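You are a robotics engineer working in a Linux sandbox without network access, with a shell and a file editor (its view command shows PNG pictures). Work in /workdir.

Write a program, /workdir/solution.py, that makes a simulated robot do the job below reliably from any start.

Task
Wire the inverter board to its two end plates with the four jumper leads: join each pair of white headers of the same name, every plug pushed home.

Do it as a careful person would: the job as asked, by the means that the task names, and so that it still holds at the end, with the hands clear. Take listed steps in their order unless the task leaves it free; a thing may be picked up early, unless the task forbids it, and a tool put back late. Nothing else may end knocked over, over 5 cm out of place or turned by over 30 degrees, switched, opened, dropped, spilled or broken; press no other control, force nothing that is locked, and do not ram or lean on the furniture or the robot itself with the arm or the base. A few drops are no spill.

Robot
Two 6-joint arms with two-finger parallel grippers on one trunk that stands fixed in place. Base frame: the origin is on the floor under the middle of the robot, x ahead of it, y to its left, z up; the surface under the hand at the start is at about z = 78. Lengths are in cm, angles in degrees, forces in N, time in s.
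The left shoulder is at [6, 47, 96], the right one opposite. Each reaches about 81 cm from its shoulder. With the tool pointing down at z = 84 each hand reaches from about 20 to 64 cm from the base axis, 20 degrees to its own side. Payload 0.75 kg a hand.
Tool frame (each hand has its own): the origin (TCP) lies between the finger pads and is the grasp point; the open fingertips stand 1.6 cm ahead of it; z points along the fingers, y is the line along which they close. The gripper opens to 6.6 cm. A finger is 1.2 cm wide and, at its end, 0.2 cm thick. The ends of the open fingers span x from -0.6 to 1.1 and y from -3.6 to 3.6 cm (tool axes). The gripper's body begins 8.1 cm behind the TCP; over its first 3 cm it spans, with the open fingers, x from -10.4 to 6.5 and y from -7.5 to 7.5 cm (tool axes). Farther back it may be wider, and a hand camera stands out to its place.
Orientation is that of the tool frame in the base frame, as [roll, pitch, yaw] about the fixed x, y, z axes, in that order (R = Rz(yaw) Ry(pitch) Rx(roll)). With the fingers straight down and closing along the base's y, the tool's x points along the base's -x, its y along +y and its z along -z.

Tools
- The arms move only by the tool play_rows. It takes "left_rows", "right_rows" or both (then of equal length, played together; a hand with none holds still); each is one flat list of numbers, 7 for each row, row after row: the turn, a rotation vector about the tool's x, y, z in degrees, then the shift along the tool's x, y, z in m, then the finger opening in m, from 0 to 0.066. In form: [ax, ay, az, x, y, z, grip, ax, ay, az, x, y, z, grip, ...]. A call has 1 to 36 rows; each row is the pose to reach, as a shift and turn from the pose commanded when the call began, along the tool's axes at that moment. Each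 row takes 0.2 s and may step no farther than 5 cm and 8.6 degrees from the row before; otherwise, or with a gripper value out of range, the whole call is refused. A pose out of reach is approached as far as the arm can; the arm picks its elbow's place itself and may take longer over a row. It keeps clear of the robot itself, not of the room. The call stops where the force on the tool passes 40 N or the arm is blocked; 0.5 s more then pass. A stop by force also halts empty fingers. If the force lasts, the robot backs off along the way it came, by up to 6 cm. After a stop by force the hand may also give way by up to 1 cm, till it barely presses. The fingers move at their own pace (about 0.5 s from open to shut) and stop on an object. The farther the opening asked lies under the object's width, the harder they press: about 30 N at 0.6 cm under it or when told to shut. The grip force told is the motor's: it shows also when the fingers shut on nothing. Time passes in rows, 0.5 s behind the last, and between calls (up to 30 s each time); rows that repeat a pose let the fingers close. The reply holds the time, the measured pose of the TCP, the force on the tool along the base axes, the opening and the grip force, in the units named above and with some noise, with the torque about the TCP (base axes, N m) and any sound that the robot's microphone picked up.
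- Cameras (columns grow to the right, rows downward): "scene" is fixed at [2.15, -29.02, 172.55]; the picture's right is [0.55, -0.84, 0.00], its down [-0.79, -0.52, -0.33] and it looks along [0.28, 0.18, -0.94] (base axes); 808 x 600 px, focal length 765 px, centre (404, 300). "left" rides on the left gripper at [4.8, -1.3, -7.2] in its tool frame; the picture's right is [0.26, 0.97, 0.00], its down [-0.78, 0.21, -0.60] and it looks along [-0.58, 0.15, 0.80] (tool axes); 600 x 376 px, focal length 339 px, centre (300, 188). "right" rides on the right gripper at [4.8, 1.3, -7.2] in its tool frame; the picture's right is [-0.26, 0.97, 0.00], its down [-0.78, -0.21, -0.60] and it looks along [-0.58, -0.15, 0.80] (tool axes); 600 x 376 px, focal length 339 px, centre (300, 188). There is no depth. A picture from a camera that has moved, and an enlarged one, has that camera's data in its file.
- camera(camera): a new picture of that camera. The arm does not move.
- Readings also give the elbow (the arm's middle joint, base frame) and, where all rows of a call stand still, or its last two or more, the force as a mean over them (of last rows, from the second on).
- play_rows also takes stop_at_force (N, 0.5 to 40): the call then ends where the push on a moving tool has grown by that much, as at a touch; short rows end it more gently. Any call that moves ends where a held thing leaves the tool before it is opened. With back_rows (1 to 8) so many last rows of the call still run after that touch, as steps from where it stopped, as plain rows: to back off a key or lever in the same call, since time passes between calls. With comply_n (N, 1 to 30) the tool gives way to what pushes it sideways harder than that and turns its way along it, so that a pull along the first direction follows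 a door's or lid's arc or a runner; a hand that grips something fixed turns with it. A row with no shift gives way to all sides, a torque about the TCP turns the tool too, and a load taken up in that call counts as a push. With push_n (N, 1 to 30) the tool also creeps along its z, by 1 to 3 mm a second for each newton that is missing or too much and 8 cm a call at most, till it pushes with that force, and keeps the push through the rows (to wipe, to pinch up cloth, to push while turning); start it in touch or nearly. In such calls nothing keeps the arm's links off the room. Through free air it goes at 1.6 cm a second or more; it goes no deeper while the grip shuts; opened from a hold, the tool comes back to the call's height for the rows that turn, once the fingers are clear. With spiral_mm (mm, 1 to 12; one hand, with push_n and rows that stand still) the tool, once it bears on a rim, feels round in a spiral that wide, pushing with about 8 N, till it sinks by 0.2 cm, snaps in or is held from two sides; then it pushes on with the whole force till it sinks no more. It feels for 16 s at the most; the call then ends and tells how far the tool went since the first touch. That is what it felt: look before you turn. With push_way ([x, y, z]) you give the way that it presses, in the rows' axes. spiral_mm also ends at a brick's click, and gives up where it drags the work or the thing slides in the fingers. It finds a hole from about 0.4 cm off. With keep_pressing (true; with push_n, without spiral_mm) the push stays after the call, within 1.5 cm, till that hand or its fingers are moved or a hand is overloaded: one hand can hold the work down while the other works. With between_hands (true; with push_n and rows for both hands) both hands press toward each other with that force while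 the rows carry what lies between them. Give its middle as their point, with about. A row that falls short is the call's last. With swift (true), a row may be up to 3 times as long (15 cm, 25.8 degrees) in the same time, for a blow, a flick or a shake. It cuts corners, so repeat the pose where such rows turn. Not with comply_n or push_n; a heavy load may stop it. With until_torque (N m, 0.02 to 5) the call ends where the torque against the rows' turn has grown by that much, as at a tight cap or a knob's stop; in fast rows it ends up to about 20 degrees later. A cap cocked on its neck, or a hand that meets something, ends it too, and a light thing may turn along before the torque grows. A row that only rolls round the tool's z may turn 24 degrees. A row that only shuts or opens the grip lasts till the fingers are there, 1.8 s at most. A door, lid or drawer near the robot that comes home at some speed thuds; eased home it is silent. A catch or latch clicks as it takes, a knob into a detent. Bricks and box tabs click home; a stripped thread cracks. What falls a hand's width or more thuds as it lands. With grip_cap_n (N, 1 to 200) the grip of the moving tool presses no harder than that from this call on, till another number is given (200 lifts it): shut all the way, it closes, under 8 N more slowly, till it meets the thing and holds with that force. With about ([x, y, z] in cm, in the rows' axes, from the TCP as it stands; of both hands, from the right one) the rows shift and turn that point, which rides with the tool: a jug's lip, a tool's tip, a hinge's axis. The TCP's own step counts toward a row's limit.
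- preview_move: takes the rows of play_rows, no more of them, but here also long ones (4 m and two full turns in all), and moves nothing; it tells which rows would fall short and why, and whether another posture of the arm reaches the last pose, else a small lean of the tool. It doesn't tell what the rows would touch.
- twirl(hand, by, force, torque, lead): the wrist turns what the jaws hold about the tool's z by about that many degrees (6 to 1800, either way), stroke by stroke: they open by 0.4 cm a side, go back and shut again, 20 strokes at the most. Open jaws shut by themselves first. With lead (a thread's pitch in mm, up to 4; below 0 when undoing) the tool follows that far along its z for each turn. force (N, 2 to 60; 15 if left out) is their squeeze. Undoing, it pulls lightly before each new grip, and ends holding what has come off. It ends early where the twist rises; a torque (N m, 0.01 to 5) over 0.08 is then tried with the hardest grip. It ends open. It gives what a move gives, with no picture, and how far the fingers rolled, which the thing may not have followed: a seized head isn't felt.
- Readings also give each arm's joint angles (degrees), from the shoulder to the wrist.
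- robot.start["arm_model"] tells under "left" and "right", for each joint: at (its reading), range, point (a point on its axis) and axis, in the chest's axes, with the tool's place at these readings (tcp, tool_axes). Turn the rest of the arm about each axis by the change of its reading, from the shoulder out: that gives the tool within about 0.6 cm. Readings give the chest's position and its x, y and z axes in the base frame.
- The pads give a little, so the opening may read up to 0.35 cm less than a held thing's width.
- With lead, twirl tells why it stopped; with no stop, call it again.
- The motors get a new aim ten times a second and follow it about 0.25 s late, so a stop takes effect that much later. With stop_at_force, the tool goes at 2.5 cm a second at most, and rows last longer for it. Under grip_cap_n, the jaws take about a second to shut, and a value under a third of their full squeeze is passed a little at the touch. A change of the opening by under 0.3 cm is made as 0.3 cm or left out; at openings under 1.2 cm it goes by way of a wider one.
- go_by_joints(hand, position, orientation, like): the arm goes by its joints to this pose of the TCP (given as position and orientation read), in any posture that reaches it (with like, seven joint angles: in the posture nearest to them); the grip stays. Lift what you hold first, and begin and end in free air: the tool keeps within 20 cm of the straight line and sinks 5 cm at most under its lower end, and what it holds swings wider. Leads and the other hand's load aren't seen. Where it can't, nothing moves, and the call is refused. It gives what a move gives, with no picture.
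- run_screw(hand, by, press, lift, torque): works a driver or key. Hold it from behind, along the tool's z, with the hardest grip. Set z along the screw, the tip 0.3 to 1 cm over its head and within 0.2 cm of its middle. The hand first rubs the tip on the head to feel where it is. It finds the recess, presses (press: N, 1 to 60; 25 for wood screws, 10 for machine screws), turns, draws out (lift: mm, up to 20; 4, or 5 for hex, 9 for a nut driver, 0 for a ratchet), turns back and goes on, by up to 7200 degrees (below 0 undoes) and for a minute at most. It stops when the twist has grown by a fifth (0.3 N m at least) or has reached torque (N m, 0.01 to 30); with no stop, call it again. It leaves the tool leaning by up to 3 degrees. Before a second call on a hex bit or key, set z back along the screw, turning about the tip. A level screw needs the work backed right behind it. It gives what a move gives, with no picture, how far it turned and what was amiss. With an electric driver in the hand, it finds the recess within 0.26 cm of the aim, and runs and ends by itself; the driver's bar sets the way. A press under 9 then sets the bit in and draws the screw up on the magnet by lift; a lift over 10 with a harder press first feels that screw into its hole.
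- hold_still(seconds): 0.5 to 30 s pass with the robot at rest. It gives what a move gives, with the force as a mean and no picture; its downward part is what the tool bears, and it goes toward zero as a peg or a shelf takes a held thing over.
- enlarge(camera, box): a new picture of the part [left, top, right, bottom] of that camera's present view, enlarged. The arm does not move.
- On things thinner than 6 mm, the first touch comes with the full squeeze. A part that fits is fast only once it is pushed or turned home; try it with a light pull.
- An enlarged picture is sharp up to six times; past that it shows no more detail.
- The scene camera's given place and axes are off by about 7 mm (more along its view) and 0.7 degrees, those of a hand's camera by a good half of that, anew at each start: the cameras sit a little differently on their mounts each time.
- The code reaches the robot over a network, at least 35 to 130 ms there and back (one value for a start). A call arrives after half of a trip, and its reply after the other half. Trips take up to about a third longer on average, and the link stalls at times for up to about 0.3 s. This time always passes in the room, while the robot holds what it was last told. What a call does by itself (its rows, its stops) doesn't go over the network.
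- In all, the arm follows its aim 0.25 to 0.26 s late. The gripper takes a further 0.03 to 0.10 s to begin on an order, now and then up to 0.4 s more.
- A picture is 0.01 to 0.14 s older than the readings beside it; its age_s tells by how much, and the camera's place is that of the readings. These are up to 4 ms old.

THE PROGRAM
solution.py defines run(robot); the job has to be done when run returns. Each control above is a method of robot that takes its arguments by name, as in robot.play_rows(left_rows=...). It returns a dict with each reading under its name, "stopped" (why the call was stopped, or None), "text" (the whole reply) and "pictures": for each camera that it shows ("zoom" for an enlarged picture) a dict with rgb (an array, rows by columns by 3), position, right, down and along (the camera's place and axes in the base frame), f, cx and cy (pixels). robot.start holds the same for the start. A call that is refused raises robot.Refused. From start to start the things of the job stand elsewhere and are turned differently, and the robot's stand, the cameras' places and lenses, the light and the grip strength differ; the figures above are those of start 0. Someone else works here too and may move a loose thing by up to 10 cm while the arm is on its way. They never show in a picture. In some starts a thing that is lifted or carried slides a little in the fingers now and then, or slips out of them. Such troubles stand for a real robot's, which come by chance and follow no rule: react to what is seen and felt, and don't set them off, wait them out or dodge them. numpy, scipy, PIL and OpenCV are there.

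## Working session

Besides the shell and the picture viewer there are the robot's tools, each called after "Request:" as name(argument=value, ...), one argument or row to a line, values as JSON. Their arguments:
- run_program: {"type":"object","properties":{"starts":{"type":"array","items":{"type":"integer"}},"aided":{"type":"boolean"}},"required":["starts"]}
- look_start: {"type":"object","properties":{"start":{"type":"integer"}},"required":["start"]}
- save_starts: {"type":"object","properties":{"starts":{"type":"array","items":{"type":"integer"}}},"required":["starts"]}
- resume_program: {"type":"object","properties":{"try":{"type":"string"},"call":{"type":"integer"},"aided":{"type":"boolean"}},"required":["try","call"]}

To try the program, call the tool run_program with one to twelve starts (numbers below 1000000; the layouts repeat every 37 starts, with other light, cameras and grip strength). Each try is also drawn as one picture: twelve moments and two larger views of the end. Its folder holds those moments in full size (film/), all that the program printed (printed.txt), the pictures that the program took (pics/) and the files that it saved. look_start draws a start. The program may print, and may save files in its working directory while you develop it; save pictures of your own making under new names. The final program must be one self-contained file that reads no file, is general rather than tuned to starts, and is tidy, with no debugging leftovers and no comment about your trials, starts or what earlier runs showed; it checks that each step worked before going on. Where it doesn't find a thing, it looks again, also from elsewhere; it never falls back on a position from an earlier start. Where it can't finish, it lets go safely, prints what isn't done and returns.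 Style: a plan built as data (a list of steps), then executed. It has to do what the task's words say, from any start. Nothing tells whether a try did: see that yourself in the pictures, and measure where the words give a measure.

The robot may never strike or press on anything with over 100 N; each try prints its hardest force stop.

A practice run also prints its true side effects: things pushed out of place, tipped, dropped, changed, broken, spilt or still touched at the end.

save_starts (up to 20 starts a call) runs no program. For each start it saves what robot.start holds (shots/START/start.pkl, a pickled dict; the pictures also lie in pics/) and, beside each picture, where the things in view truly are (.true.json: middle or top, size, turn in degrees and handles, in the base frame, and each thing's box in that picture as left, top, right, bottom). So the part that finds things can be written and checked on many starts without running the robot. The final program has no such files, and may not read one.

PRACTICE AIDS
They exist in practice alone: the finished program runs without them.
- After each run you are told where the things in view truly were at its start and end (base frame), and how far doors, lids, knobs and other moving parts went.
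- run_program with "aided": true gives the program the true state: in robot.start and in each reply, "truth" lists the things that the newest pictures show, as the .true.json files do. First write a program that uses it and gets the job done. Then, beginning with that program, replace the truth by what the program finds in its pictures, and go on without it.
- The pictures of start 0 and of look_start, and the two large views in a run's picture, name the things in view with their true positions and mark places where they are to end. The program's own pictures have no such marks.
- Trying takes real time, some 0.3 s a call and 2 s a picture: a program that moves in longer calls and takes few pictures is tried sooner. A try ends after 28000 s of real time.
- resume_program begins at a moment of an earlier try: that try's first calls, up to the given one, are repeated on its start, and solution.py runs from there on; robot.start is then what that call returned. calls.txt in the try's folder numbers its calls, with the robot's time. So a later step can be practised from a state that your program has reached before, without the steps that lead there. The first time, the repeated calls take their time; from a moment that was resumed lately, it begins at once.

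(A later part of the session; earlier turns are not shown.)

View /workdir/tmp/a.png

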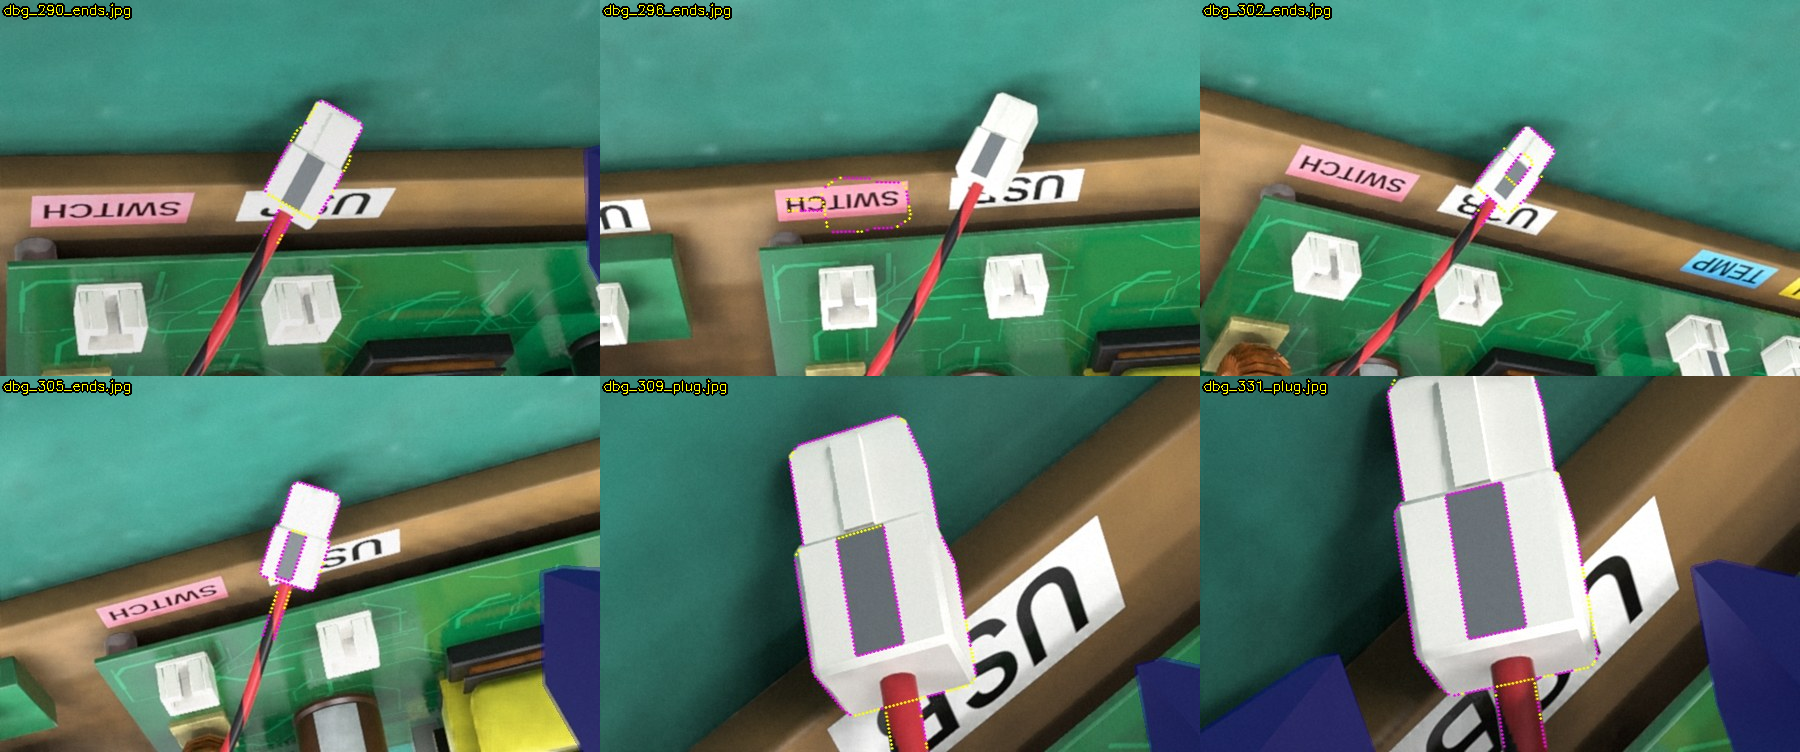

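```bash
cd /workdir && ls && wc -l src/*.py && cat build.sh && cat exp_full.py
```

```text
an1.py
an2.py
an3.py
build.sh
cal.py
calfing.py
calhead.py
calplug.py
e1.py
exp.py
exp_full.py
expl.py
kin.py
lib.py
lib0.py
mont.py
pics
plotlay.py
proto.py
res.py
runs
shots
show.py
solution.py
src
start0
t1.py
t2.py
t3.py
t4.py
t_jig.py
t_leads.py
tmp
   70 src/10_base.py
  194 src/20_arm.py
  238 src/30_vision.py
   56 src/35_shapes.py
   77 src/40_hand.py
   75 src/50_jig.py
  164 src/55_leads.py
  385 src/70_station.py
  101 src/90_dev.py
 1360 total
#!/bin/bash
cd /workdir; cat src/[1-8]*.py src/90_dev.py ${1:-exp.py} > solution.py
@dev
def run(robot):
    plugged=set()
    S=[Station(Hand(robot,side),plugged) for side in ('left','right')]
    STATIONS.extend(S)
    for s in S: s.stand_by()
    arches=[]
    for s in S:
        s.find_jig(); s.read_labels(); print(s.pairs)
        for n,(a,b) in enumerate(s.pairs):
            s.first_end(a,2-n,arches)
            s.second_end(b,a,arches); arches.append((a,b))
        s.stand_by()
```

```bash
cd /workdir && cat src/10_base.py src/20_arm.py
```

```text
import itertools

import cv2
import numpy as np
from scipy.spatial.transform import Rotation

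X, Y, Z = np.eye(3)
BENCH = 78.0            # height of the bench top
OPEN = 6.6              # widest finger opening


# ---------------------------------------------------------------- geometry

def unit(v):
    v = np.asarray(v, float)
    return v / np.linalg.norm(v, axis=-1, keepdims=True)


def frame(axes=np.eye(3), origin=(0, 0, 0)):
    """A 4x4 pose from its axes (columns) and its origin."""
    T = np.eye(4)
    T[:3, :3], T[:3, 3] = axes, origin
    return T


def shift(v):
    return frame(origin=v)


def turn(axis, degrees):
    return frame(Rotation.from_rotvec(unit(axis) * np.radians(degrees)).as_matrix())


def inverse(T):
    return frame(T[:3, :3].T, -T[:3, :3].T @ T[:3, 3])


def place(T, points):
    return np.asarray(points, float) @ T[:3, :3].T + T[:3, 3]


def rotvec(R):
    return Rotation.from_matrix(R[:3, :3]).as_rotvec()


def nudge(T, step):
    """T moved by step[:3] and turned about its own origin by step[3:] (base axes, radians)."""
    return frame(Rotation.from_rotvec(step[3:6]).as_matrix() @ T[:3, :3], T[:3, 3] + step[:3])


def offset(A, B):
    """The step that nudges pose A onto pose B."""
    return np.r_[B[:3, 3] - A[:3, 3], rotvec(B[:3, :3] @ A[:3, :3].T)]


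def gap(A, B):
    """Distance (cm) and angle (degrees) between two poses."""
    step = offset(A, B)
    return np.linalg.norm(step[:3]), np.degrees(np.linalg.norm(step[3:]))


def axes_from(x, z):
    """Right-handed axes with the given z and an x as near to the given one as may be."""
    z = unit(z)
    y = unit(np.cross(z, x))
    return np.c_[np.cross(y, z), y, z]


class Trouble(Exception):
    """A step did not work."""


# ---------------------------------------------------------------- arms

class Chain:
    """Kinematics of one arm, from the robot's own arm model."""
    JOINTS = [0, 1, 3, 4, 5, 6]
    WEIGHT = np.array([1, 1, 1, 15, 15, 15.0])

    def __init__(self, start, side):
        model = start['arm_model'][side]
        chest = frame(np.array(start['chest axes']).T, start['chest position'])
        self.rest = np.radians(model['at'])[self.JOINTS]
        self.limits = np.radians(model['range'])[self.JOINTS]
        self.points = place(chest, model['point'])[self.JOINTS]
        self.axes = unit(np.array(model['axis'])[self.JOINTS] @ chest[:3, :3].T)
        tool_axes = Rotation.from_matrix(np.array(model['tool_axes']).T).as_matrix()
        self.tool = chest @ frame(tool_axes, model['tcp'])

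    def forward(self, q):
        """Tool pose and Jacobian at joint angles q."""
        T, points, axes = np.eye(4), [], []
        turns = Rotation.from_rotvec(self.axes * (q - self.rest)[:, None]).as_matrix()
        for point, axis, R in zip(self.points, self.axes, turns):
            points.append(place(T, point))
            axes.append(T[:3, :3] @ axis)
            T = T @ frame(R, point - R @ point)
        T = T @ self.tool
        return T, np.vstack([np.cross(axes, T[:3, 3] - np.array(points)).T, np.transpose(axes)])

    def pose(self, q):
        return self.forward(q)[0]

    def solve(self, T, q):
        """Joint angles near q that give tool pose T, or None."""
        for _ in range(40):
            now, J = self.forward(q)
            error, J = offset(now, T) * self.WEIGHT, J * self.WEIGHT[:, None]
            if np.linalg.norm(error) < 1e-3:
                return q
            step = np.linalg.solve(J.T @ J + 0.05 * np.eye(6), J.T @ error)
            q = q + step / max(1.0, np.abs(step).max() / 0.4)
        return None

    def margin(self, q):
        """Degrees left to the nearest joint limit."""
        return np.degrees(np.minimum(q - self.limits[:, 0], self.limits[:, 1] - q).min())

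    def posture(self, T):
        """The usual posture (elbow up, wrist not flipped) for tool pose T, or None."""
        wrist = place(T, [0, 0, -20]) - self.points[0]
        heading = np.arctan2(wrist[1], wrist[0]) * self.axes[0, 2]
        for roll in (0.0, -1.5, 1.5):
            q = self.solve(T, np.array([heading, 0.6, 1.6, roll, 1.0, 0.0]))
            if q is None:
                continue
            q = (q + np.pi) % (2 * np.pi) - np.pi
            if q[4] < 0:
                q[3:] = (np.array([q[3] + np.pi, -q[4], q[5] + np.pi]) + np.pi) % (2 * np.pi) - np.pi
            if self.margin(q) > 0:
                return q
        return None

    def carry(self, q, point, target):
        """q with its first three joints changed so that a point of the tool lies at target."""
        q = q.copy()
        for _ in range(20):
            T, J = self.forward(q)
            lever = T[:3, :3] @ point
            error = target - T[:3, 3] - lever
            if np.linalg.norm(error) < 1e-3:
                break
            J = J[:3, :3] + np.cross(J[3:, :3].T, lever).T
            q[:3] += np.linalg.solve(J.T @ J + 0.5 * np.eye(3), J.T @ error)
        return q


class Arm:
    """One arm: its readings, and moves that allow for its soft, sticky joints."""
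    TRAIL = np.radians([0.18, 0.7, 0.4, 0.2, 0.3, 0.3])     # how far a joint stops short of its aim
    STIFFNESS = np.array([62, 260, 280, 55, 115, 15.0])     # N m for each radian between a joint and its aim
    TIP = np.array([0.25, 0.0, 1.3])                        # the point that paths are laid out for

    def __init__(self, robot, side):
        self.robot, self.side = robot, side
        self.sign = 1 if side == 'left' else -1
        self.chain = Chain(robot.start, side)
        self.aim = None
        self.read(robot.start)
        self.grip = min(self.width, OPEN)

    def read(self, reply):
        """Take over the readings of a reply, and keep the aim within reach of them."""
        side = self.side
        self.reply = reply
        self.pose = frame(Rotation.from_euler('xyz', reply[side + '_orientation'], degrees=True).as_matrix(),
                          reply[side + '_position'])
        self.width = reply[side + '_grip_width']
        self.force = np.array(reply[side + '_contact_force'])
        rough = np.radians(reply[side + '_joint angles'])[Chain.JOINTS]
        fine = self.chain.solve(self.pose, rough)
        self.q = fine if fine is not None and np.abs(fine - rough).max() < 0.02 else rough
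        if self.aim is None:
            self.aim = self.q.copy()
        return reply

    def play(self, path, grip=None, **options):
        """Run through a list of joint aims."""
        if grip is not None:
            self.grip = grip
        for first in range(0, len(path), 36):
            part = path[first:first + 36]
            back = inverse(self.chain.pose(self.aim))
            rows = []
            for q in part:
                step = back @ self.chain.pose(q)
                rows += [*np.degrees(rotvec(step)), *step[:3, 3] / 100, self.grip / 100]
            reply = self.read(self.robot.play_rows(**{self.side + '_rows': [float(v) for v in rows]}, **options))
            self.aim = part[-1].copy()
            if reply['stopped'] or 'push_n' in options or 'comply_n' in options:
                self.aim = self.q.copy()
                break
        return reply

    def spaced(self, path, pace):
        """A path from the present aim, cut into rows of at most pace cm."""
        rows, last = [], self.aim
        for q in path:
            distance, angle = gap(self.chain.pose(last), self.chain.pose(q))
            count = int(np.ceil(max(distance / pace, angle / min(7.0, 4 * pace),
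                                    np.degrees(np.abs(q - last).max()) / 10, 1e-6)))
            rows += list(np.linspace(last, q, count + 1)[1:])
            last = q
        return rows

    def leading(self, q, since):
        """The aim that brings the joints to q when they come from since."""
        return q + self.TRAIL * np.clip((q - since) / np.radians(0.3), -1, 1)

    def route(self, via, q_end):
        """Joint path on which the fingertips follow the points via, then go to posture q_end."""
        points = np.array([place(self.pose, self.TIP), *via, place(self.chain.pose(q_end), self.TIP)])
        lengths = np.r_[0, np.cumsum(np.linalg.norm(np.diff(points, axis=0), axis=1) + 1e-3)]
        count = int(max(lengths[-1] / 2.5, np.degrees(np.abs(q_end - self.q).max()) / 6)) + 1
        path = []
        for share in np.linspace(0, 1, count + 1)[1:-1]:
            target = [np.interp(share * lengths[-1], lengths, column) for column in points.T]
            path.append(self.chain.carry(self.q + share * (q_end - self.q), self.TIP, target))
        return path + [q_end]

    def go(self, T, via=(), grip=None, pace=3.0, **options):
        """Move the tool to pose T; the wrist turns evenly on the way."""
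        near = gap(self.pose, T)[1] < 15
        q_end = self.chain.solve(T, self.q) if near else self.chain.posture(T)
        if q_end is None or self.chain.margin(q_end) < 1:
            raise Trouble(f'the {self.side} hand cannot reach {np.round(T[:3, 3], 1)}')
        path = self.route(via, q_end)
        path[-1] = self.leading(q_end, path[-2] if len(path) > 1 else self.q)
        return self.play(self.spaced(path, pace), grip, **options)

    def land(self, T, start, tolerance, tries=3):
        """Come slowly from pose start to pose T; where the joints stick, start again and aim off."""
        aim = T
        for attempt in range(tries):
            if attempt:
                self.go(start, pace=1.0)
            self.go(aim, pace=0.3)
            miss = offset(self.pose, T)
            if np.linalg.norm(miss[:3]) < tolerance:
                break
            aim = nudge(aim, 0.7 * miss)

    def bear(self, T, force, point, rows=4):
        """Aim at pose T, which is near, and beyond it so far that a point of the tool pushes with this force."""
        q = self.chain.solve(T, self.q)
        if q is None:
            raise Trouble(f'the {self.side} hand cannot reach {np.round(T[:3, 3], 1)}')
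        J = self.chain.forward(q)[1]
        torques = (J[:3] + np.cross(J[3:].T, T[:3, :3] @ point).T).T @ force / 100
        aim = self.leading(q, self.q) + torques / self.STIFFNESS
        return self.play(list(np.linspace(self.aim, aim, rows + 1)[1:]) + [aim] * 2)

    def relax(self):
        """Stop pushing: aim at where the joints are."""
        for _ in range(2):
            self.play(self.spaced([self.q], 1.0) + [self.q])

    def reach(self, T):
        """Degrees to spare in the joints at tool pose T; below zero when it is out of reach."""
        q = self.chain.posture(T)
        return -1.0 if q is None else self.chain.margin(q)

    def set_grip(self, width, **options):
        return self.play([self.aim] * 3, width, **options)
```

```bash
cd /workdir && cat src/30_vision.py src/35_shapes.py
```

```text
# ---------------------------------------------------------------- fitting shapes to pictures

WHITE, BRIGHT, GREEN = 0, 1, 2      # channels: the least and the greatest of the three colours, and green
BORDER = 150                        # the farthest that an outline is slid, in pixels


class View:
    """A picture with its camera. What is found in it is in the base frame as that hand reads it."""

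    def __init__(self, picture):
        self.rgb = np.asarray(picture['rgb'], np.float32)
        axes = np.array([picture['right'], picture['down'], picture['along']], float).T
        self.pose = frame(Rotation.from_matrix(axes).as_matrix(), picture['position'])
        self.eye = self.pose[:3, 3]
        self.f = float(picture['f'])
        self.centre = np.array([picture['cx'], picture['cy']], float)
        self.size = np.array(self.rgb.shape[1::-1])
        smooth = cv2.GaussianBlur(self.rgb, (0, 0), 0.7)
        self.channels = [smooth.min(2), smooth.max(2), smooth[..., 1].copy()]
        self.hidden = np.zeros(self.rgb.shape[:2], np.uint8)
        self.slopes = {}

    def local(self, points):
        return (np.asarray(points, float) - self.eye) @ self.pose[:3, :3]

    def pixels(self, points):
        p = self.local(points)
        return self.centre + self.f * p[..., :2] / np.maximum(p[..., 2:], 0.3)

    def rays(self, pixels):
        flat = (np.asarray(pixels, float) - self.centre) / self.f
        return unit(np.concatenate([flat, np.ones_like(flat[..., :1])], -1)) @ self.pose[:3, :3].T

    def on_level(self, pixels, height):
        rays = self.rays(pixels)
        return self.eye + rays * (height - self.eye[2]) / np.minimum(rays[..., 2:], -1e-3)

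    def scale(self, point):
        """Pixels per cm at a point."""
        return self.f / max(self.local(point)[2], 0.3)

    def hide(self, corners, margin=3):
        """Mark the part of the picture that a convex body covers."""
        hull = cv2.convexHull(np.clip(self.pixels(corners), -2e4, 2e4).astype(np.int32))
        cv2.fillConvexPoly(self.hidden, hull, 1)
        cv2.polylines(self.hidden, [hull], True, 1, 2 * margin)

    def shows(self, pixels, border=3):
        inside = np.all((pixels > border) & (pixels < self.size - border), -1)
        u = np.clip(pixels, 0, self.size - 1).astype(int)
        return inside & (self.hidden[u[..., 1], u[..., 0]] == 0)

    def slope(self, channel, blur):
        """The channel's gradient, squashed to a length under one, with an empty border."""
        if (channel, blur) not in self.slopes:
            image = cv2.GaussianBlur(self.channels[channel], (0, 0), blur)
            g = np.dstack([cv2.Sobel(image, -1, 1, 0, scale=1 / 8), cv2.Sobel(image, -1, 0, 1, scale=1 / 8)])
            g /= np.linalg.norm(g, axis=2, keepdims=True) + 8 / blur
            g[self.hidden > 0] = 0
            self.slopes[channel, blur] = np.pad(g, ((BORDER, BORDER), (BORDER, BORDER), (0, 0)))
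        return self.slopes[channel, blur]


def lookup(image, pixels):
    u = (pixels - 0.5).astype(np.float32)
    return cv2.remap(image, u[..., 0], u[..., 1], cv2.INTER_LINEAR, borderMode=cv2.BORDER_REPLICATE)


class Part:
    """A convex piece of a shape, lighter (sign 1) or darker (-1) than what lies round it."""

    def __init__(self, name, corners, channel=WHITE, sign=1, facing=None, behind=(), keep=None):
        self.name, self.corners = name, np.array(corners, float)
        self.channel, self.sign, self.facing, self.behind, self.keep = channel, sign, facing, behind, keep


def moved(shape, T, tag):
    """A copy of a shape at pose T, with its parts' names tagged."""
    return [Part((tag, part.name), place(T, part.corners), part.channel, part.sign,
                 None if part.facing is None else T[:3, :3] @ part.facing, [(tag, name) for name in part.behind])
            for part in shape]


def block(x, y, z, bevel=0.0):
    """Corners of a box with bevelled edges, given its three ranges."""
    corners = []
    for ends in itertools.product((0, 1), repeat=3):
        corner = np.array([span[end] for span, end in zip((x, y, z), ends)], float)
        inward = bevel * (1 - 2 * np.array(ends))
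        corners += [corner + inward * (1 - axis) for axis in np.eye(3)] if bevel else [corner]
    return np.array(corners)


def outside(hull, pixels, margin):
    """Which pixels lie farther than margin outside a convex polygon."""
    edges = np.roll(hull, -1, 0) - hull
    normals = edges[:, ::-1] * [1, -1] / (np.linalg.norm(edges, axis=1, keepdims=True) + 1e-9)
    normals *= np.sign(np.sum(normals * (hull - hull.mean(0)), 1, keepdims=True))
    return np.max(np.sum((pixels[:, None] - hull) * normals, 2), 1) > margin


class Outline:
    """Points on the edges that a shape at pose T shows in a view, with their light-to-dark normals."""

    def __init__(self, view, shape, T, spacing=4.0):
        hulls, rows = {}, [np.zeros((0, 7))]
        for part in shape:
            world = place(T, part.corners)
            flat = view.pixels(world)
            if view.local(world)[:, 2].min() < 1.5 or (flat.max(0) < 0).any() or (flat.min(0) > view.size).any():
                continue
            if part.facing is not None and unit(view.eye - world[0]) @ T[:3, :3] @ part.facing < 0.12:
                continue
            order = cv2.convexHull(flat.astype(np.float32), returnPoints=False).ravel()
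            hulls[part.name] = part.corners[order], flat[order]
        for index, part in enumerate(shape):
            if part.name not in hulls:
                continue
            corners, flat = hulls[part.name]
            along = np.roll(flat, -1, 0) - flat
            lengths = np.linalg.norm(along, axis=1)
            counts = np.where(lengths > 4, np.clip(lengths // spacing, 1, 60), 0).astype(int)
            edge = np.repeat(np.arange(len(flat)), counts)
            if not len(edge):
                continue
            share = np.concatenate([(np.arange(n) + 0.75) / (n + 0.5) for n in counts])[:, None]
            points = corners[edge] + share * (np.roll(corners, -1, 0) - corners)[edge]
            normals = along[edge, ::-1] * [1, -1] / lengths[edge, None]
            normals *= part.sign * np.sign(np.sum(normals * (flat[edge] - flat.mean(0)), 1, keepdims=True))
            pixels = view.pixels(place(T, points))
            good = view.shows(pixels)
            for name in part.behind:
                if name in hulls:
                    good &= outside(hulls[name][1], pixels, 1.5)
            if part.keep:
                good &= part.keep(points)
            rows.append(np.c_[points, normals, np.full((len(edge), 2), [part.channel, index])][good])
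        table = np.vstack(rows)
        self.view, self.points, self.normals = view, table[:, :3], table[:, 3:5]
        self.channel, self.part = table[:, 5].astype(int), table[:, 6].astype(int)
        self.pixels = view.pixels(place(T, self.points))

    def measure(self, reach):
        """For each point, how far along its normal the picture's edge lies (nan where there is none)."""
        if not len(self.points):
            return np.zeros(0)
        steps = np.arange(-reach - 1.5, reach + 1.51, 0.5)
        line = self.pixels[:, None] + self.normals[:, None] * steps[:, None]
        side = self.normals[:, None, ::-1] * [1, -1]
        profile = np.zeros(line.shape[:2])
        for channel in np.unique(self.channel):
            rows = self.channel == channel
            profile[rows] = sum(lookup(self.view.channels[channel], line[rows] + k * side[rows]) for k in (-1.5, 0, 1.5)) / 3
        drop, steps = (profile[:, :-4] - profile[:, 4:]) / 2, steps[2:-2]
        before, here, after = drop[:, :-2], drop[:, 1:-1], drop[:, 2:]
        merit = np.where((here >= before) & (here > after) & (here > 2.0), np.sqrt(np.abs(here)), 0)
        merit = merit * np.exp(-0.5 * (steps[1:-1] / reach) ** 2)
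        best = np.arange(len(drop)), merit.argmax(1)
        fine = 0.25 * (before[best] - after[best]) / np.minimum(before[best] - 2 * here[best] + after[best], -1e-6)
        return np.where(merit[best] > 0, steps[1:-1][best[1]] + fine, np.nan)

    def slide(self, reach, blur):
        """The shift in the picture that best lays the outline on edges, and how well (0 to 1)."""
        reach = int(reach)
        total = np.zeros((2 * reach + 1, 2 * reach + 1), np.float32)
        for channel in np.unique(self.channel):
            slope = self.view.slope(channel, blur)
            rows = self.channel == channel
            for (u, v), normal in zip(self.pixels[rows].astype(int) + BORDER - reach, self.normals[rows].astype(np.float32)):
                total += np.maximum(-slope[v:v + 2 * reach + 1, u:u + 2 * reach + 1] @ normal, 0) ** 2
        v, u = np.unravel_index(total.argmax(), total.shape)
        return np.array([u - reach, v - reach], float), total[v, u] / (len(self.points) + 10)


class Fit:
    """A pose found by fit(), with the share of each part's outline that lies on edges."""

    def __init__(self, pose, shape, parts, hits, spread):
        self.pose, self.spread = pose, spread
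        self.count = len(hits)
        self.score = hits.sum() / (len(hits) + 5)
        self.merit = 3 * hits.sum() - 2 * len(hits)
        self.parts = {shape[i].name: (hits[parts == i].mean(), int(np.sum(parts == i))) for i in np.unique(parts)}

    def support(self, name):
        return self.parts.get(name, (0.0, 0))[0]


def fit(views, shape, T, sigma, reaches, prior=None, axes=np.eye(3)):
    """Move a shape from pose T onto the edges in the views.

    reaches are the search widths (cm) of the rounds; sigma (cm, degrees; along axes) ties the pose to prior.
    """
    prior = T if prior is None else prior
    sigma = np.r_[np.ones(3) * sigma[0], np.radians(np.ones(3) * sigma[1])]
    tie = np.kron(np.eye(2), axes.T) / sigma[:, None]
    bloom, normal = 0.0, np.eye(7)
    for reach in reaches:
        seen = []
        for view in views:
            outline = Outline(view, shape, T)
            width = max(2.0, reach * view.scale(T[:3, 3]))
            found = outline.measure(width)
            good = np.isfinite(found)
            edges = outline.pixels[good] + outline.normals[good] * found[good, None]
            seen.append((view, outline.points[good], outline.normals[good], edges, max(0.5, width / 4)))
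        for _ in range(4):
            rows, wants = [np.c_[tie, np.zeros(6)], np.eye(7)[6:] / 0.3], [tie @ offset(T, prior), [-bloom / 0.3]]
            for view, points, normals, edges, noise in seen:
                world = place(T, points)
                p = view.local(world)
                pull = np.c_[normals, -np.sum(normals * p[:, :2], 1) / p[:, 2]] * view.f / p[:, 2:] @ view.pose[:3, :3].T
                miss = np.sum((edges - view.pixels(world)) * normals, 1) - bloom
                weight = 1 / (1 + (miss / noise / 1.5) ** 2) / (2 * noise)
                rows.append(np.c_[pull, np.cross(world - T[:3, 3], pull), np.ones(len(p))] * weight[:, None])
                wants.append(miss * weight)
            A = np.vstack(rows)
            normal = A.T @ A
            step = np.linalg.solve(normal, A.T @ np.concatenate(wants))
            T, bloom = nudge(T, step), bloom + step[6]
    outlines = [Outline(view, shape, T) for view in views]
    hits = np.concatenate([np.abs(outline.measure(2.5) - bloom) < 1.0 for outline in outlines])
    spread = np.sqrt(np.diag(np.linalg.inv(normal)))
    result = Fit(T, shape, np.concatenate([outline.part for outline in outlines]), hits, spread)
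    result.bloom = bloom
    return result


def seek(view, shape, poses, reach, keep=1):
    """The best few of these poses, each first slid across the view by up to reach cm."""
    ranked = []
    for T in poses:
        scale = view.scale(T[:3, 3])
        move, merit = Outline(view, shape, T, 6.0).slide(min(reach * scale, BORDER), 1.5)
        ranked.append((merit, shift(view.pose[:3, :2] @ move / scale) @ T))
    return [T for _, T in sorted(ranked, key=lambda entry: -entry[0])[:keep]]


# ---------------------------------------------------------------- the parts' shapes

# A plug's x is its key side (the one with the stripe and the rib), its z points to its tip.
NOSE_TIP = np.array([0, 0, 0.978])
PLUG_BODY = block((-0.426, 0.426), (-0.538, 0.538), (-0.978, 0.098), 0.06)
PLUG_NOSE = np.vstack([block((-0.313, 0.313), (-0.47, 0.47), (0.098, 0.88)),
                       block((-0.313, 0.313), (-0.4, 0.4), (0.88, 0.978))])
STRIPE = block((0.437, 0.437), (-0.183, 0.183), (-0.91, 0.044))
PLUG = [Part('body', PLUG_BODY, behind=['nose']), Part('nose', PLUG_NOSE, behind=['body']),
        Part('stripe', STRIPE, sign=-1, facing=X)]
STUB = [[0.13 * np.cos(a), 0.13 * np.sin(a), z] for a in np.arange(8) * np.pi / 4 for z in (-2.2, -0.978)]
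WIRED_PLUG = PLUG + [Part('wire', STUB, GREEN, -1, behind=['body'], keep=lambda p: np.abs(p[:, 2] + 1.6) < 0.55)]
WIRE = 19.0                                                 # length of a lead between its plugs

# The jig's z is up and its x points away from the robot; its origin is on the line of the headers' mouths.
SLOTS = np.array([18.0, 14.0, 8.0, 4.0, -4.0, -8.0, -14.0, -18.0])
RIM = 2.4                                                   # height of the mouths over the bench
HEADER = block((-0.614, 0.484), (-0.644, 0.644), (-1.015, 0.0), 0.02)
MOUTH = block((-0.35, 0.33), (-0.49, 0.49), (-0.015, -0.015))
LABEL = block((-2.477, -1.471), (-1.5, 1.5), (-1.8, -1.8))
SEATED = frame(np.diag([-1.0, 1.0, -1.0]), [0, 0, 0.1])     # a plug that is home, in its header's frame


def jig_shape(origin, plugged=()):
    """Headers, labels and the plugs that are in, with the point y = origin as their origin."""
    parts = []
    for slot, y in enumerate(SLOTS - origin):
        parts += [Part(('header', slot), HEADER + y * Y, behind=[('plug', slot)]),
                  Part(('label', slot), LABEL + y * Y, BRIGHT)]
        if slot in plugged:
            parts.append(Part(('plug', slot), place(SEATED, PLUG_BODY) + y * Y, behind=[('header', slot)]))
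    return parts


def finger_corners(width, side, length):
    """The last length cm of one finger, in the tool frame."""
    return [[x, side * (width / 2 + y), 1.6 - back] for back in (0, length)
            for x in (-0.25 - 0.354 * back, 0.75 + 0.188 * back) for y in (0.095 * back, 0.166 + 0.454 * back)]


def finger_shape(width):
    return [Part(side, finger_corners(width, side, 2.0), BRIGHT, -1, keep=lambda p: p[:, 2] > -0.35) for side in (1, -1)]


# Outer points of the gripper without its fingertips: fingers, rail, camera, mount and wrist.
GRIPPER = np.vstack([finger_corners(2.2, 1, 3.0)[4:], finger_corners(2.2, -1, 3.0)[4:],
                     block((-2.7, 3.1), (-3.7, 3.7), (-5.0, -5.0)), block((-2.2, 2.2), (-3.8, 3.8), (-8.0, -10.5)),
                     block((-1.6, 1.6), (-5.7, 5.7), (-8.0, -10.5)), block((-1.0, 1.0), (-7.6, 7.6), (-8.0, -10.5)),
                     block((-11.2, -7.0), (-2.4, 2.4), (-10.5, -14.5)), block((-3.5, 3.5), (-3.5, 3.5), (-16.0, -22.0))])
CAMERA = block((0.2, 2.0), (-0.9, 0.9), (-1.6, 0.0))        # its housing, from the camera's place

# What stands on the bench, as boxes in the jig's frame: bench, plate, boards, parts, chart.
FIXTURES = np.array([[(-99, -99, -99), (99, 99, -RIM)], [(-3.2, -21.2, -9), (12, 21.2, -1.7)],
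                     [(-1.4, -20, -9), (12, 20, -1.0)], [(2.3, -21, -9), (12, 21, 3.0)], [(11, -1, -9), (30, 21, 10.2)]])
```

```bash
cd /workdir && cat src/40_hand.py src/50_jig.py src/55_leads.py
```

```text
# ---------------------------------------------------------------- a hand with its camera

def pointing(heading, tilt):
    """Tool axes: tilted from straight down toward a heading, with the camera on the opposite side."""
    z = np.sin(np.radians(tilt)) * unit(heading) - np.cos(np.radians(tilt)) * Z
    return axes_from(-unit(heading), z)


class Hand(Arm):
    """An arm with its camera. fingers is where that camera sees the tool, in the tool frame as read."""
    PICTURE = np.array([600.0, 376.0])

    def __init__(self, robot, side):
        super().__init__(robot, side)
        self.camera = inverse(self.pose) @ View(robot.start['pictures'][side]).pose
        self.focal = robot.start['pictures'][side]['f']
        self.fingers = np.eye(4)

    def view(self, picture, mask=True):
        view = View(picture)
        view.tool = view.pose @ inverse(self.camera)
        for side in (1, -1) * mask:
            view.hide(place(view.tool @ self.fingers, finger_corners(self.width, side, 6.0)))
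        return view

    def enlarged(self, corner, zoom):
        box = [float(v) for v in (*corner, *(corner + self.PICTURE / zoom))]
        return self.robot.enlarge(camera=self.side, box=box)['pictures']['zoom']

    def look(self, at=None, zoom=1.0, mask=True):
        """A new view; with at and zoom, enlarged round that point."""
        if at is None:
            return self.view(self.robot.camera(camera=self.side)['pictures'][self.side], mask)
        p = place(inverse(self.pose @ self.camera), at)
        size = self.PICTURE / zoom
        corner = np.clip(self.PICTURE / 2 + self.focal * p[:2] / p[2] - size / 2, 0, self.PICTURE - size)
        return self.view(self.enlarged(corner, zoom), mask)

    def scan(self, points, zoom):
        """The whole picture at zoom times the size, filled in with enlargements where it shows these points."""
        picture = dict(self.robot.camera(camera=self.side)['pictures'][self.side])
        plain = self.view(picture)
        pixels = plain.pixels(points)
        rgb = cv2.resize(plain.rgb, None, fx=zoom, fy=zoom, interpolation=cv2.INTER_CUBIC)
        width, height = plain.size
        for i, j in np.unique((pixels[plain.shows(pixels)] * zoom // plain.size).astype(int), axis=0):
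            tile = np.asarray(self.enlarged(self.PICTURE * (i, j) / zoom, zoom)['rgb'], np.float32)
            patch = rgb[j * height:(j + 1) * height, i * width:(i + 1) * width]
            patch[:] = tile * patch.mean((0, 1)) / tile.mean((0, 1))
        picture.update(rgb=rgb, f=plain.f * zoom, cx=plain.centre[0] * zoom, cy=plain.centre[1] * zoom)
        return self.view(picture)

    def vantage(self, target, heading, slant, distance):
        """The tool pose from which the camera sees target above the fingers, slant degrees from straight down."""
        axes = pointing(heading, slant - 19)
        eye = target - distance * pointing(heading, slant)[:, 2]
        return frame(axes, eye - axes @ self.camera[:3, 3])

    def find_fingers(self):
        """Measure where the camera sees the fingertips; the bench has to be behind them."""
        view = self.look(place(self.pose, [0.25, 0, 1.2]), 2.2, mask=False)
        shape = finger_shape(self.width)
        ray = unit(view.tool[:3, 3] - view.eye)
        starts = seek(view, shape, [shift(ray * d) @ view.tool for d in np.arange(-0.9, 1.0, 0.3)], 1.0, keep=2)
        best = max((fit([view], shape, T, (1.0, 0.4), (0.1, 0.06, 0.03, 0.02)) for T in starts), key=lambda f: f.score)
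        DBG('fingers', view, shape, best, inverse(view.tool) @ best.pose)
        if best.score < 0.7:
            raise Trouble('the fingertips were not found in the picture')
        self.fingers = inverse(view.tool) @ best.pose

    def room(self, T, boxes):
        """The gripper's least distance from these boxes with the tool at pose T, both in the jig's frame."""
        points = place(T, np.vstack([GRIPPER, CAMERA + self.camera[:3, 3]]))[:, None]
        beyond = np.maximum(boxes[:, 0] - points, points - boxes[:, 1])
        return (np.linalg.norm(np.maximum(beyond, 0), axis=2) + np.minimum(beyond.max(2), 0)).min()


# ---------------------------------------------------------------- finding the jig

def jig_guesses(view, slots, count=10):
    """Level poses of the jig that put these headers and labels on light patches, behind the mat's edge."""
    xs, ys = np.arange(28, 66, 0.25), np.arange(-50, 50, 0.25)

    def laid_flat(image, height):
        pixels = view.pixels(np.stack(np.broadcast_arrays(xs[:, None], ys, height), -1))
        return np.where(view.shows(pixels), np.log(lookup(cv2.blur(image, (3, 3)), pixels) + 30), np.nan)

    def stands_out(image, size, sides):
        middle = cv2.blur(np.nan_to_num(image), size)
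        steps = np.sort([middle - np.roll(image, (-dx, -dy), (0, 1)) for dx, dy in sides], 0)
        return cv2.dilate(np.clip(np.nan_to_num(steps[len(steps) // 4]), 0, 0.4), np.ones((3, 3)))

    warmth = laid_flat(view.rgb[..., 0], BENCH + 0.6) - laid_flat(view.rgb[..., 1], BENCH + 0.6)
    signs = [(stands_out(laid_flat(view.channels[WHITE], BENCH + 2), (3, 3), [(5, 0), (-4, 0), (0, 7), (0, -7)]), 0, 0),
             (stands_out(laid_flat(view.channels[BRIGHT], BENCH + 0.6), (9, 3), [(3, 0), (-4, 0)]), -2, 0),
             (stands_out(warmth, (3, 3), [(-8, 0), (-12, 0)]), -2, 2),
             (stands_out(warmth, (3, 3), [(-8, 0), (-12, 0)]), -2, -2)]
    found = []
    for yaw, stretch in itertools.product(np.arange(-10, 11, 2.0), (0.93, 1.0, 1.07)):
        total = 0
        for y, (image, dx, dy) in itertools.product((SLOTS[slots] - SLOTS[slots].mean()) * stretch, signs):
            move = np.round(place(turn(Z, yaw), [dx, y + dy, 0])[:2] / 0.25).astype(int)
            total = total + np.roll(image, -move, (0, 1))
        for i, j in np.argwhere((total == cv2.dilate(total, np.ones((9, 9)))) & (total > 0.6 * total.max())):
            found.append((total[i, j], shift([xs[i], ys[j], BENCH + RIM]) @ turn(Z, yaw)))
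    guesses = []
    for _, T in sorted(found, key=lambda entry: -entry[0]):
        if len(guesses) < count and all(gap(T, other)[0] > 1.5 for other in guesses):
            guesses.append(T)
    return [T @ shift(-SLOTS[slots].mean() * Y) for T in guesses]


def fit_jig(view, guess, slots, reach, plugged=()):
    """The jig's pose near a guess: first from these slots alone, then from all that the view shows."""
    middle = SLOTS[slots].mean()
    whole = jig_shape(middle, plugged)
    near = [part for part in whole if part.name[1] in slots]
    T = guess @ shift(middle * Y)
    ray = T[:3, 3] - view.eye
    poses = [shift(ray * depth) @ nudge(T, np.r_[0, 0, 0, unit(ray) * np.radians(roll)])
             for depth in (-0.08, -0.04, 0, 0.04, 0.08) for roll in (-4, -2, 0, 2, 4)]
    fits = [fit([view], near, start, (2, 4), (0.25, 0.2, 0.12, 0.08)) for start in seek(view, near, poses, reach, 2)]
    best = max(fits, key=lambda f: f.score)
    if best.score > 0.3:
        best = fit([view], whole, best.pose, (2, 4), (0.3, 0.2, 0.12, 0.08, 0.05), prior=T)
    best.pose = best.pose @ shift(-middle * Y)
    best.slots = [slot for slot in range(len(SLOTS))
                  if max(best.support(('header', slot)), best.support(('label', slot))) > 0.55]
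    return best


def levelled(T):
    """The jig's pose with its known height and without tilt."""
    return frame(axes_from(T[:3, 0], Z), [T[0, 3], T[1, 3], BENCH + RIM])


def label_likeness(view, jig, first, second):
    """How alike two labels are in print and colour; zero where either is hidden."""
    across, along = np.meshgrid(np.linspace(-2.4, -1.55, 14), np.linspace(-1.35, 1.35, 44))
    prints, hues = [], []
    for slot in first, second:
        pixels = view.pixels(place(jig, np.dstack([across, along + SLOTS[slot], np.full_like(along, -1.8)])))
        if view.shows(pixels).mean() < 0.9:
            return 0.0
        patch = cv2.GaussianBlur(lookup(view.rgb, pixels), (0, 0), 1.0)
        ink = patch.max(2) - patch.max(2).mean()
        prints.append(ink / np.sqrt(np.mean(ink ** 2) + 60))
        paper = np.percentile(patch, 80, axis=(0, 1))
        hues.append(paper / paper.max())
    return np.mean(prints[0] * prints[1]) - np.abs(hues[0] - hues[1]).sum()


# ---------------------------------------------------------------- finding plugs and leads

class Ground:
    """A patch of the bench as a view shows it, laid flat. Places on it are in the jig's frame."""
    CELLS = 16      # to the cm

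    def __init__(self, view, jig, x_range, y_range, height):
        self.view, self.jig, self.height = view, jig, height - RIM
        self.corner = np.array([x_range[0], y_range[0]])
        xs, ys = np.arange(*x_range, 1 / self.CELLS), np.arange(*y_range, 1 / self.CELLS)
        self.points = np.stack(np.broadcast_arrays(xs[:, None], ys, self.height), -1)
        self.pixels = view.pixels(place(jig, self.points))
        self.seen = view.shows(self.pixels)

    def disc(self, width):
        return cv2.getStructuringElement(cv2.MORPH_ELLIPSE, (int(width * self.CELLS) | 1,) * 2)

    def by_mat(self):
        """Which places have the mat round them; its colour is taken from in front of the jig."""
        colour = np.log(cv2.blur(lookup(self.view.rgb, self.pixels), (5, 5)) + 15)
        front = self.seen & np.all(np.abs(self.points[..., :2] - [-9, 0]) < [5, 25], -1)
        off = colour - np.median(colour[front], 0)
        mat = self.seen & (np.ptp(off, axis=2) < 0.25) & (np.abs(off[..., 1]) < 0.6)
        return cv2.blur(mat.astype(np.float32), (4 * self.CELLS,) * 2) > 0.2

    def white_spots(self, allowed=True):
        """Places (base frame) of the white things of about a plug's width, the fattest first."""
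        white = lookup(self.view.channels[WHITE], self.pixels)
        around = cv2.morphologyEx(white, cv2.MORPH_OPEN, self.disc(2.8))
        mask = (white > 1.15 * around + 22) & self.seen
        depth = cv2.GaussianBlur(cv2.distanceTransform(mask.astype(np.uint8), cv2.DIST_L2, 3), (0, 0), 2) / self.CELLS
        peaks = np.argwhere((depth == cv2.dilate(depth, self.disc(1.2))) & (depth > 0.22) & allowed)
        peaks = sorted(map(tuple, peaks), key=lambda cell: -depth[cell])
        return [place(self.jig, self.points[cell]) for cell in peaks]

    def wire_map(self):
        """From 0 to 1: how much darker than the mat beside it each place is."""
        green = lookup(self.view.channels[GREEN], self.pixels)
        mat = cv2.morphologyEx(np.minimum(green, 1.2 * np.median(green[self.seen])), cv2.MORPH_CLOSE, self.disc(0.9))
        return np.where(self.seen, np.clip(2 - 2 * green / (mat + 1), 0, 1), 0.3).astype(np.float32)

    def sample(self, image, points):
        return lookup(image, (points[..., :2] - self.corner)[..., ::-1] * self.CELLS + 0.5)


def resting(axes, view, spot, level):
    """The plug with these axes that the view shows at spot and whose lowest corner is on that level."""
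    height = level - (np.vstack([PLUG_BODY, PLUG_NOSE]) @ axes[2]).min()
    return frame(axes, view.on_level(view.pixels(spot), height))


def flat_attitudes():
    return [axes_from(Z, place(turn(Z, yaw), X)) for yaw in range(0, 360, 12)]


def hanging_attitudes(away):
    """Ways in which a plug may stand at the end of a wire that arches from a header in direction away."""
    attitudes = []
    for veer, tilt, roll in itertools.product((-25, 0, 25), (15, 35, 55, 75), (-40, 0, 40)):
        bend = turn(np.cross(Z, place(turn(Z, veer), away)), 180 - tilt)
        attitudes.append((bend @ frame(axes_from(-X, Z)) @ turn(Z, roll))[:3, :3])
    return attitudes


def find_plug(view, poses, reach, sigma=(1.5, (5, 5, 12))):
    """The best fit of a plug near any of these poses, whichever way it is rolled."""
    reaches = (0.15, 0.1, 0.06, 0.03)
    fits = [fit([view], WIRED_PLUG, T, sigma, reaches) for T in seek(view, WIRED_PLUG, poses, reach, 3)]
    best = max(fits, key=lambda f: f.merit)
    if best.score > 0.3:
        others = [best.pose @ turn(X, flip) @ turn(Z, roll) for flip in (0, 180) for roll in (0, 90, 180, 270)]
        best = max([best] + [fit([view], WIRED_PLUG, T, sigma, reaches) for T in others], key=lambda f: f.merit)
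    return best


def find_plugs(ground, allowed, attitudes, limit=24):
    """The fits of all plugs on a patch of ground. attitudes(spot) gives the ways one might lie there."""
    view, found = ground.view, []
    for spot in ground.white_spots(allowed)[:limit]:
        pixel = view.pixels(spot)[None]
        hulls = [cv2.convexHull(view.pixels(place(f.pose, np.vstack([PLUG_BODY, PLUG_NOSE]))).astype(np.float32))
                 for f in found]
        if any(cv2.pointPolygonTest(hull, tuple(map(float, pixel[0])), False) > 0 for hull in hulls):
            continue
        level = spot[2] - ground.height - RIM
        best = find_plug(view, [resting(axes, view, spot, level) for axes in attitudes(spot)], 0.8)
        if best.score > 0.5 and all(gap(best.pose, f.pose)[0] > 0.8 for f in found):
            found.append(best)
    return found


class Lead:
    """A loose lead: its plugs' poses and the course of its wire, in the jig's frame."""

    def __init__(self, plugs, wire):
        self.plugs, self.wire = plugs, wire
        bodies = [place(T, np.outer(np.linspace(-1, 1, 9), Z))[:, :2] for T in plugs]
        self.course = np.vstack([wire, *bodies])
        self.under = []         # the leads that lie on this one


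def trace(ground, darkness, A, B):
    """The wire's course from plug A to plug B, and how well the picture bears it out."""
    share = np.linspace(0, 1, 77)[:, None]
    a, b = place(A, -Z), place(B, -Z)
    handles = a, a - A[:3, 2] * WIRE / 3.3, b - B[:3, 2] * WIRE / 3.3, b
    curve = sum(weight * share ** k * (1 - share) ** (3 - k) * point
                for k, (weight, point) in enumerate(zip((1, 3, 3, 1), handles)))[:, :2]
    steps = np.gradient(curve, axis=0)
    length = np.linalg.norm(steps, axis=1).sum()
    if abs(length - WIRE) > 2.5:
        return curve, 0.0
    across = unit(steps)[:, ::-1] * [1, -1]
    bends = np.sin(np.pi * share * np.arange(1, 5)).T[:, :, None] * across
    for blur, step in ((0.5, 0.25), (0.2, 0.08), (0.08, 0.03)):
        image = cv2.GaussianBlur(darkness, (0, 0), blur * ground.CELLS)
        for order in (0, 1, 0, 1, 2, 3) * 2:
            amounts = np.arange(-5, 6) * step / (order + 1)
            tries = curve + amounts[:, None, None] * bends[order]
            curve = tries[np.argmax(ground.sample(image, tries).mean(1) - 0.003 * np.abs(amounts) * (order + 1))]
    return curve, ground.sample(image, curve[None]).mean() - 0.04 * abs(length - WIRE)


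def wire_on(view, plug):
    """Whether a wire runs over the top of a plug that lies flat."""
    axes = axes_from(Z, plug[:3, 2])
    along, across = np.meshgrid(np.linspace(-0.9, 0.9, 25), np.linspace(-0.38, 0.38, 11))
    top = np.dstack([np.full_like(along, 0.4), across, along])
    green = lookup(view.channels[GREEN], view.pixels(place(frame(axes, plug[:3, 3]), top)))
    return np.mean(green < 0.42 * np.percentile(green, 80)) > 0.05


def find_leads(view, jig):
    """The loose leads that lie flat round the jig."""
    ground = Ground(view, jig, (-24, 10), (-44, 44), 0.3)
    off_jig = (ground.points[..., 0] < -3.0) | (np.abs(ground.points[..., 1]) > 21)
    fits = find_plugs(ground, off_jig & ground.by_mat(), lambda spot: flat_attitudes())
    plugs = []
    for found in fits:
        T, eye = inverse(jig) @ found.pose, place(inverse(jig), view.eye)
        ray = T[:3, 3] - eye
        plugs.append(frame(T[:3, :3], eye + ray * (0.44 - RIM - eye[2]) / ray[2]))
    darkness = ground.wire_map()
    joins = [(*trace(ground, darkness, plugs[i], plugs[j]), i, j) for i, j in itertools.combinations(range(len(plugs)), 2)]
    leads, used = [], set()
    for wire, merit, i, j in sorted(joins, key=lambda entry: -entry[1]):
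        if merit > 0.35 and not used & {i, j}:
            leads.append(Lead([plugs[i], plugs[j]], wire))
            leads[-1].merit = merit; leads[-1].fits = fits[i], fits[j]
            used |= {i, j}
    for i in set(range(len(plugs))) - used:
        if fits[i].score > 0.7 and fits[i].support('wire') > 0.6:
            leads.append(Lead([plugs[i]], place(plugs[i], np.outer(np.linspace(-1, -1 - WIRE, 77), Z))[:, :2]))
            leads[-1].merit = 0; leads[-1].fits = fits[i],
    for lead, other in itertools.permutations(leads, 2):
        for T in lead.plugs:
            local = place(inverse(T), np.c_[other.wire, np.full(len(other.wire), T[2, 3])])
            if np.any((np.abs(local[:, 2]) < 0.9) & (np.linalg.norm(local[:, :2], axis=1) < 0.5)):
                lower, upper = (lead, other) if wire_on(view, jig @ T) else (other, lead)
                lower.under.append(upper)
    DBG('leads', view, jig, leads, fits)
    return leads
```

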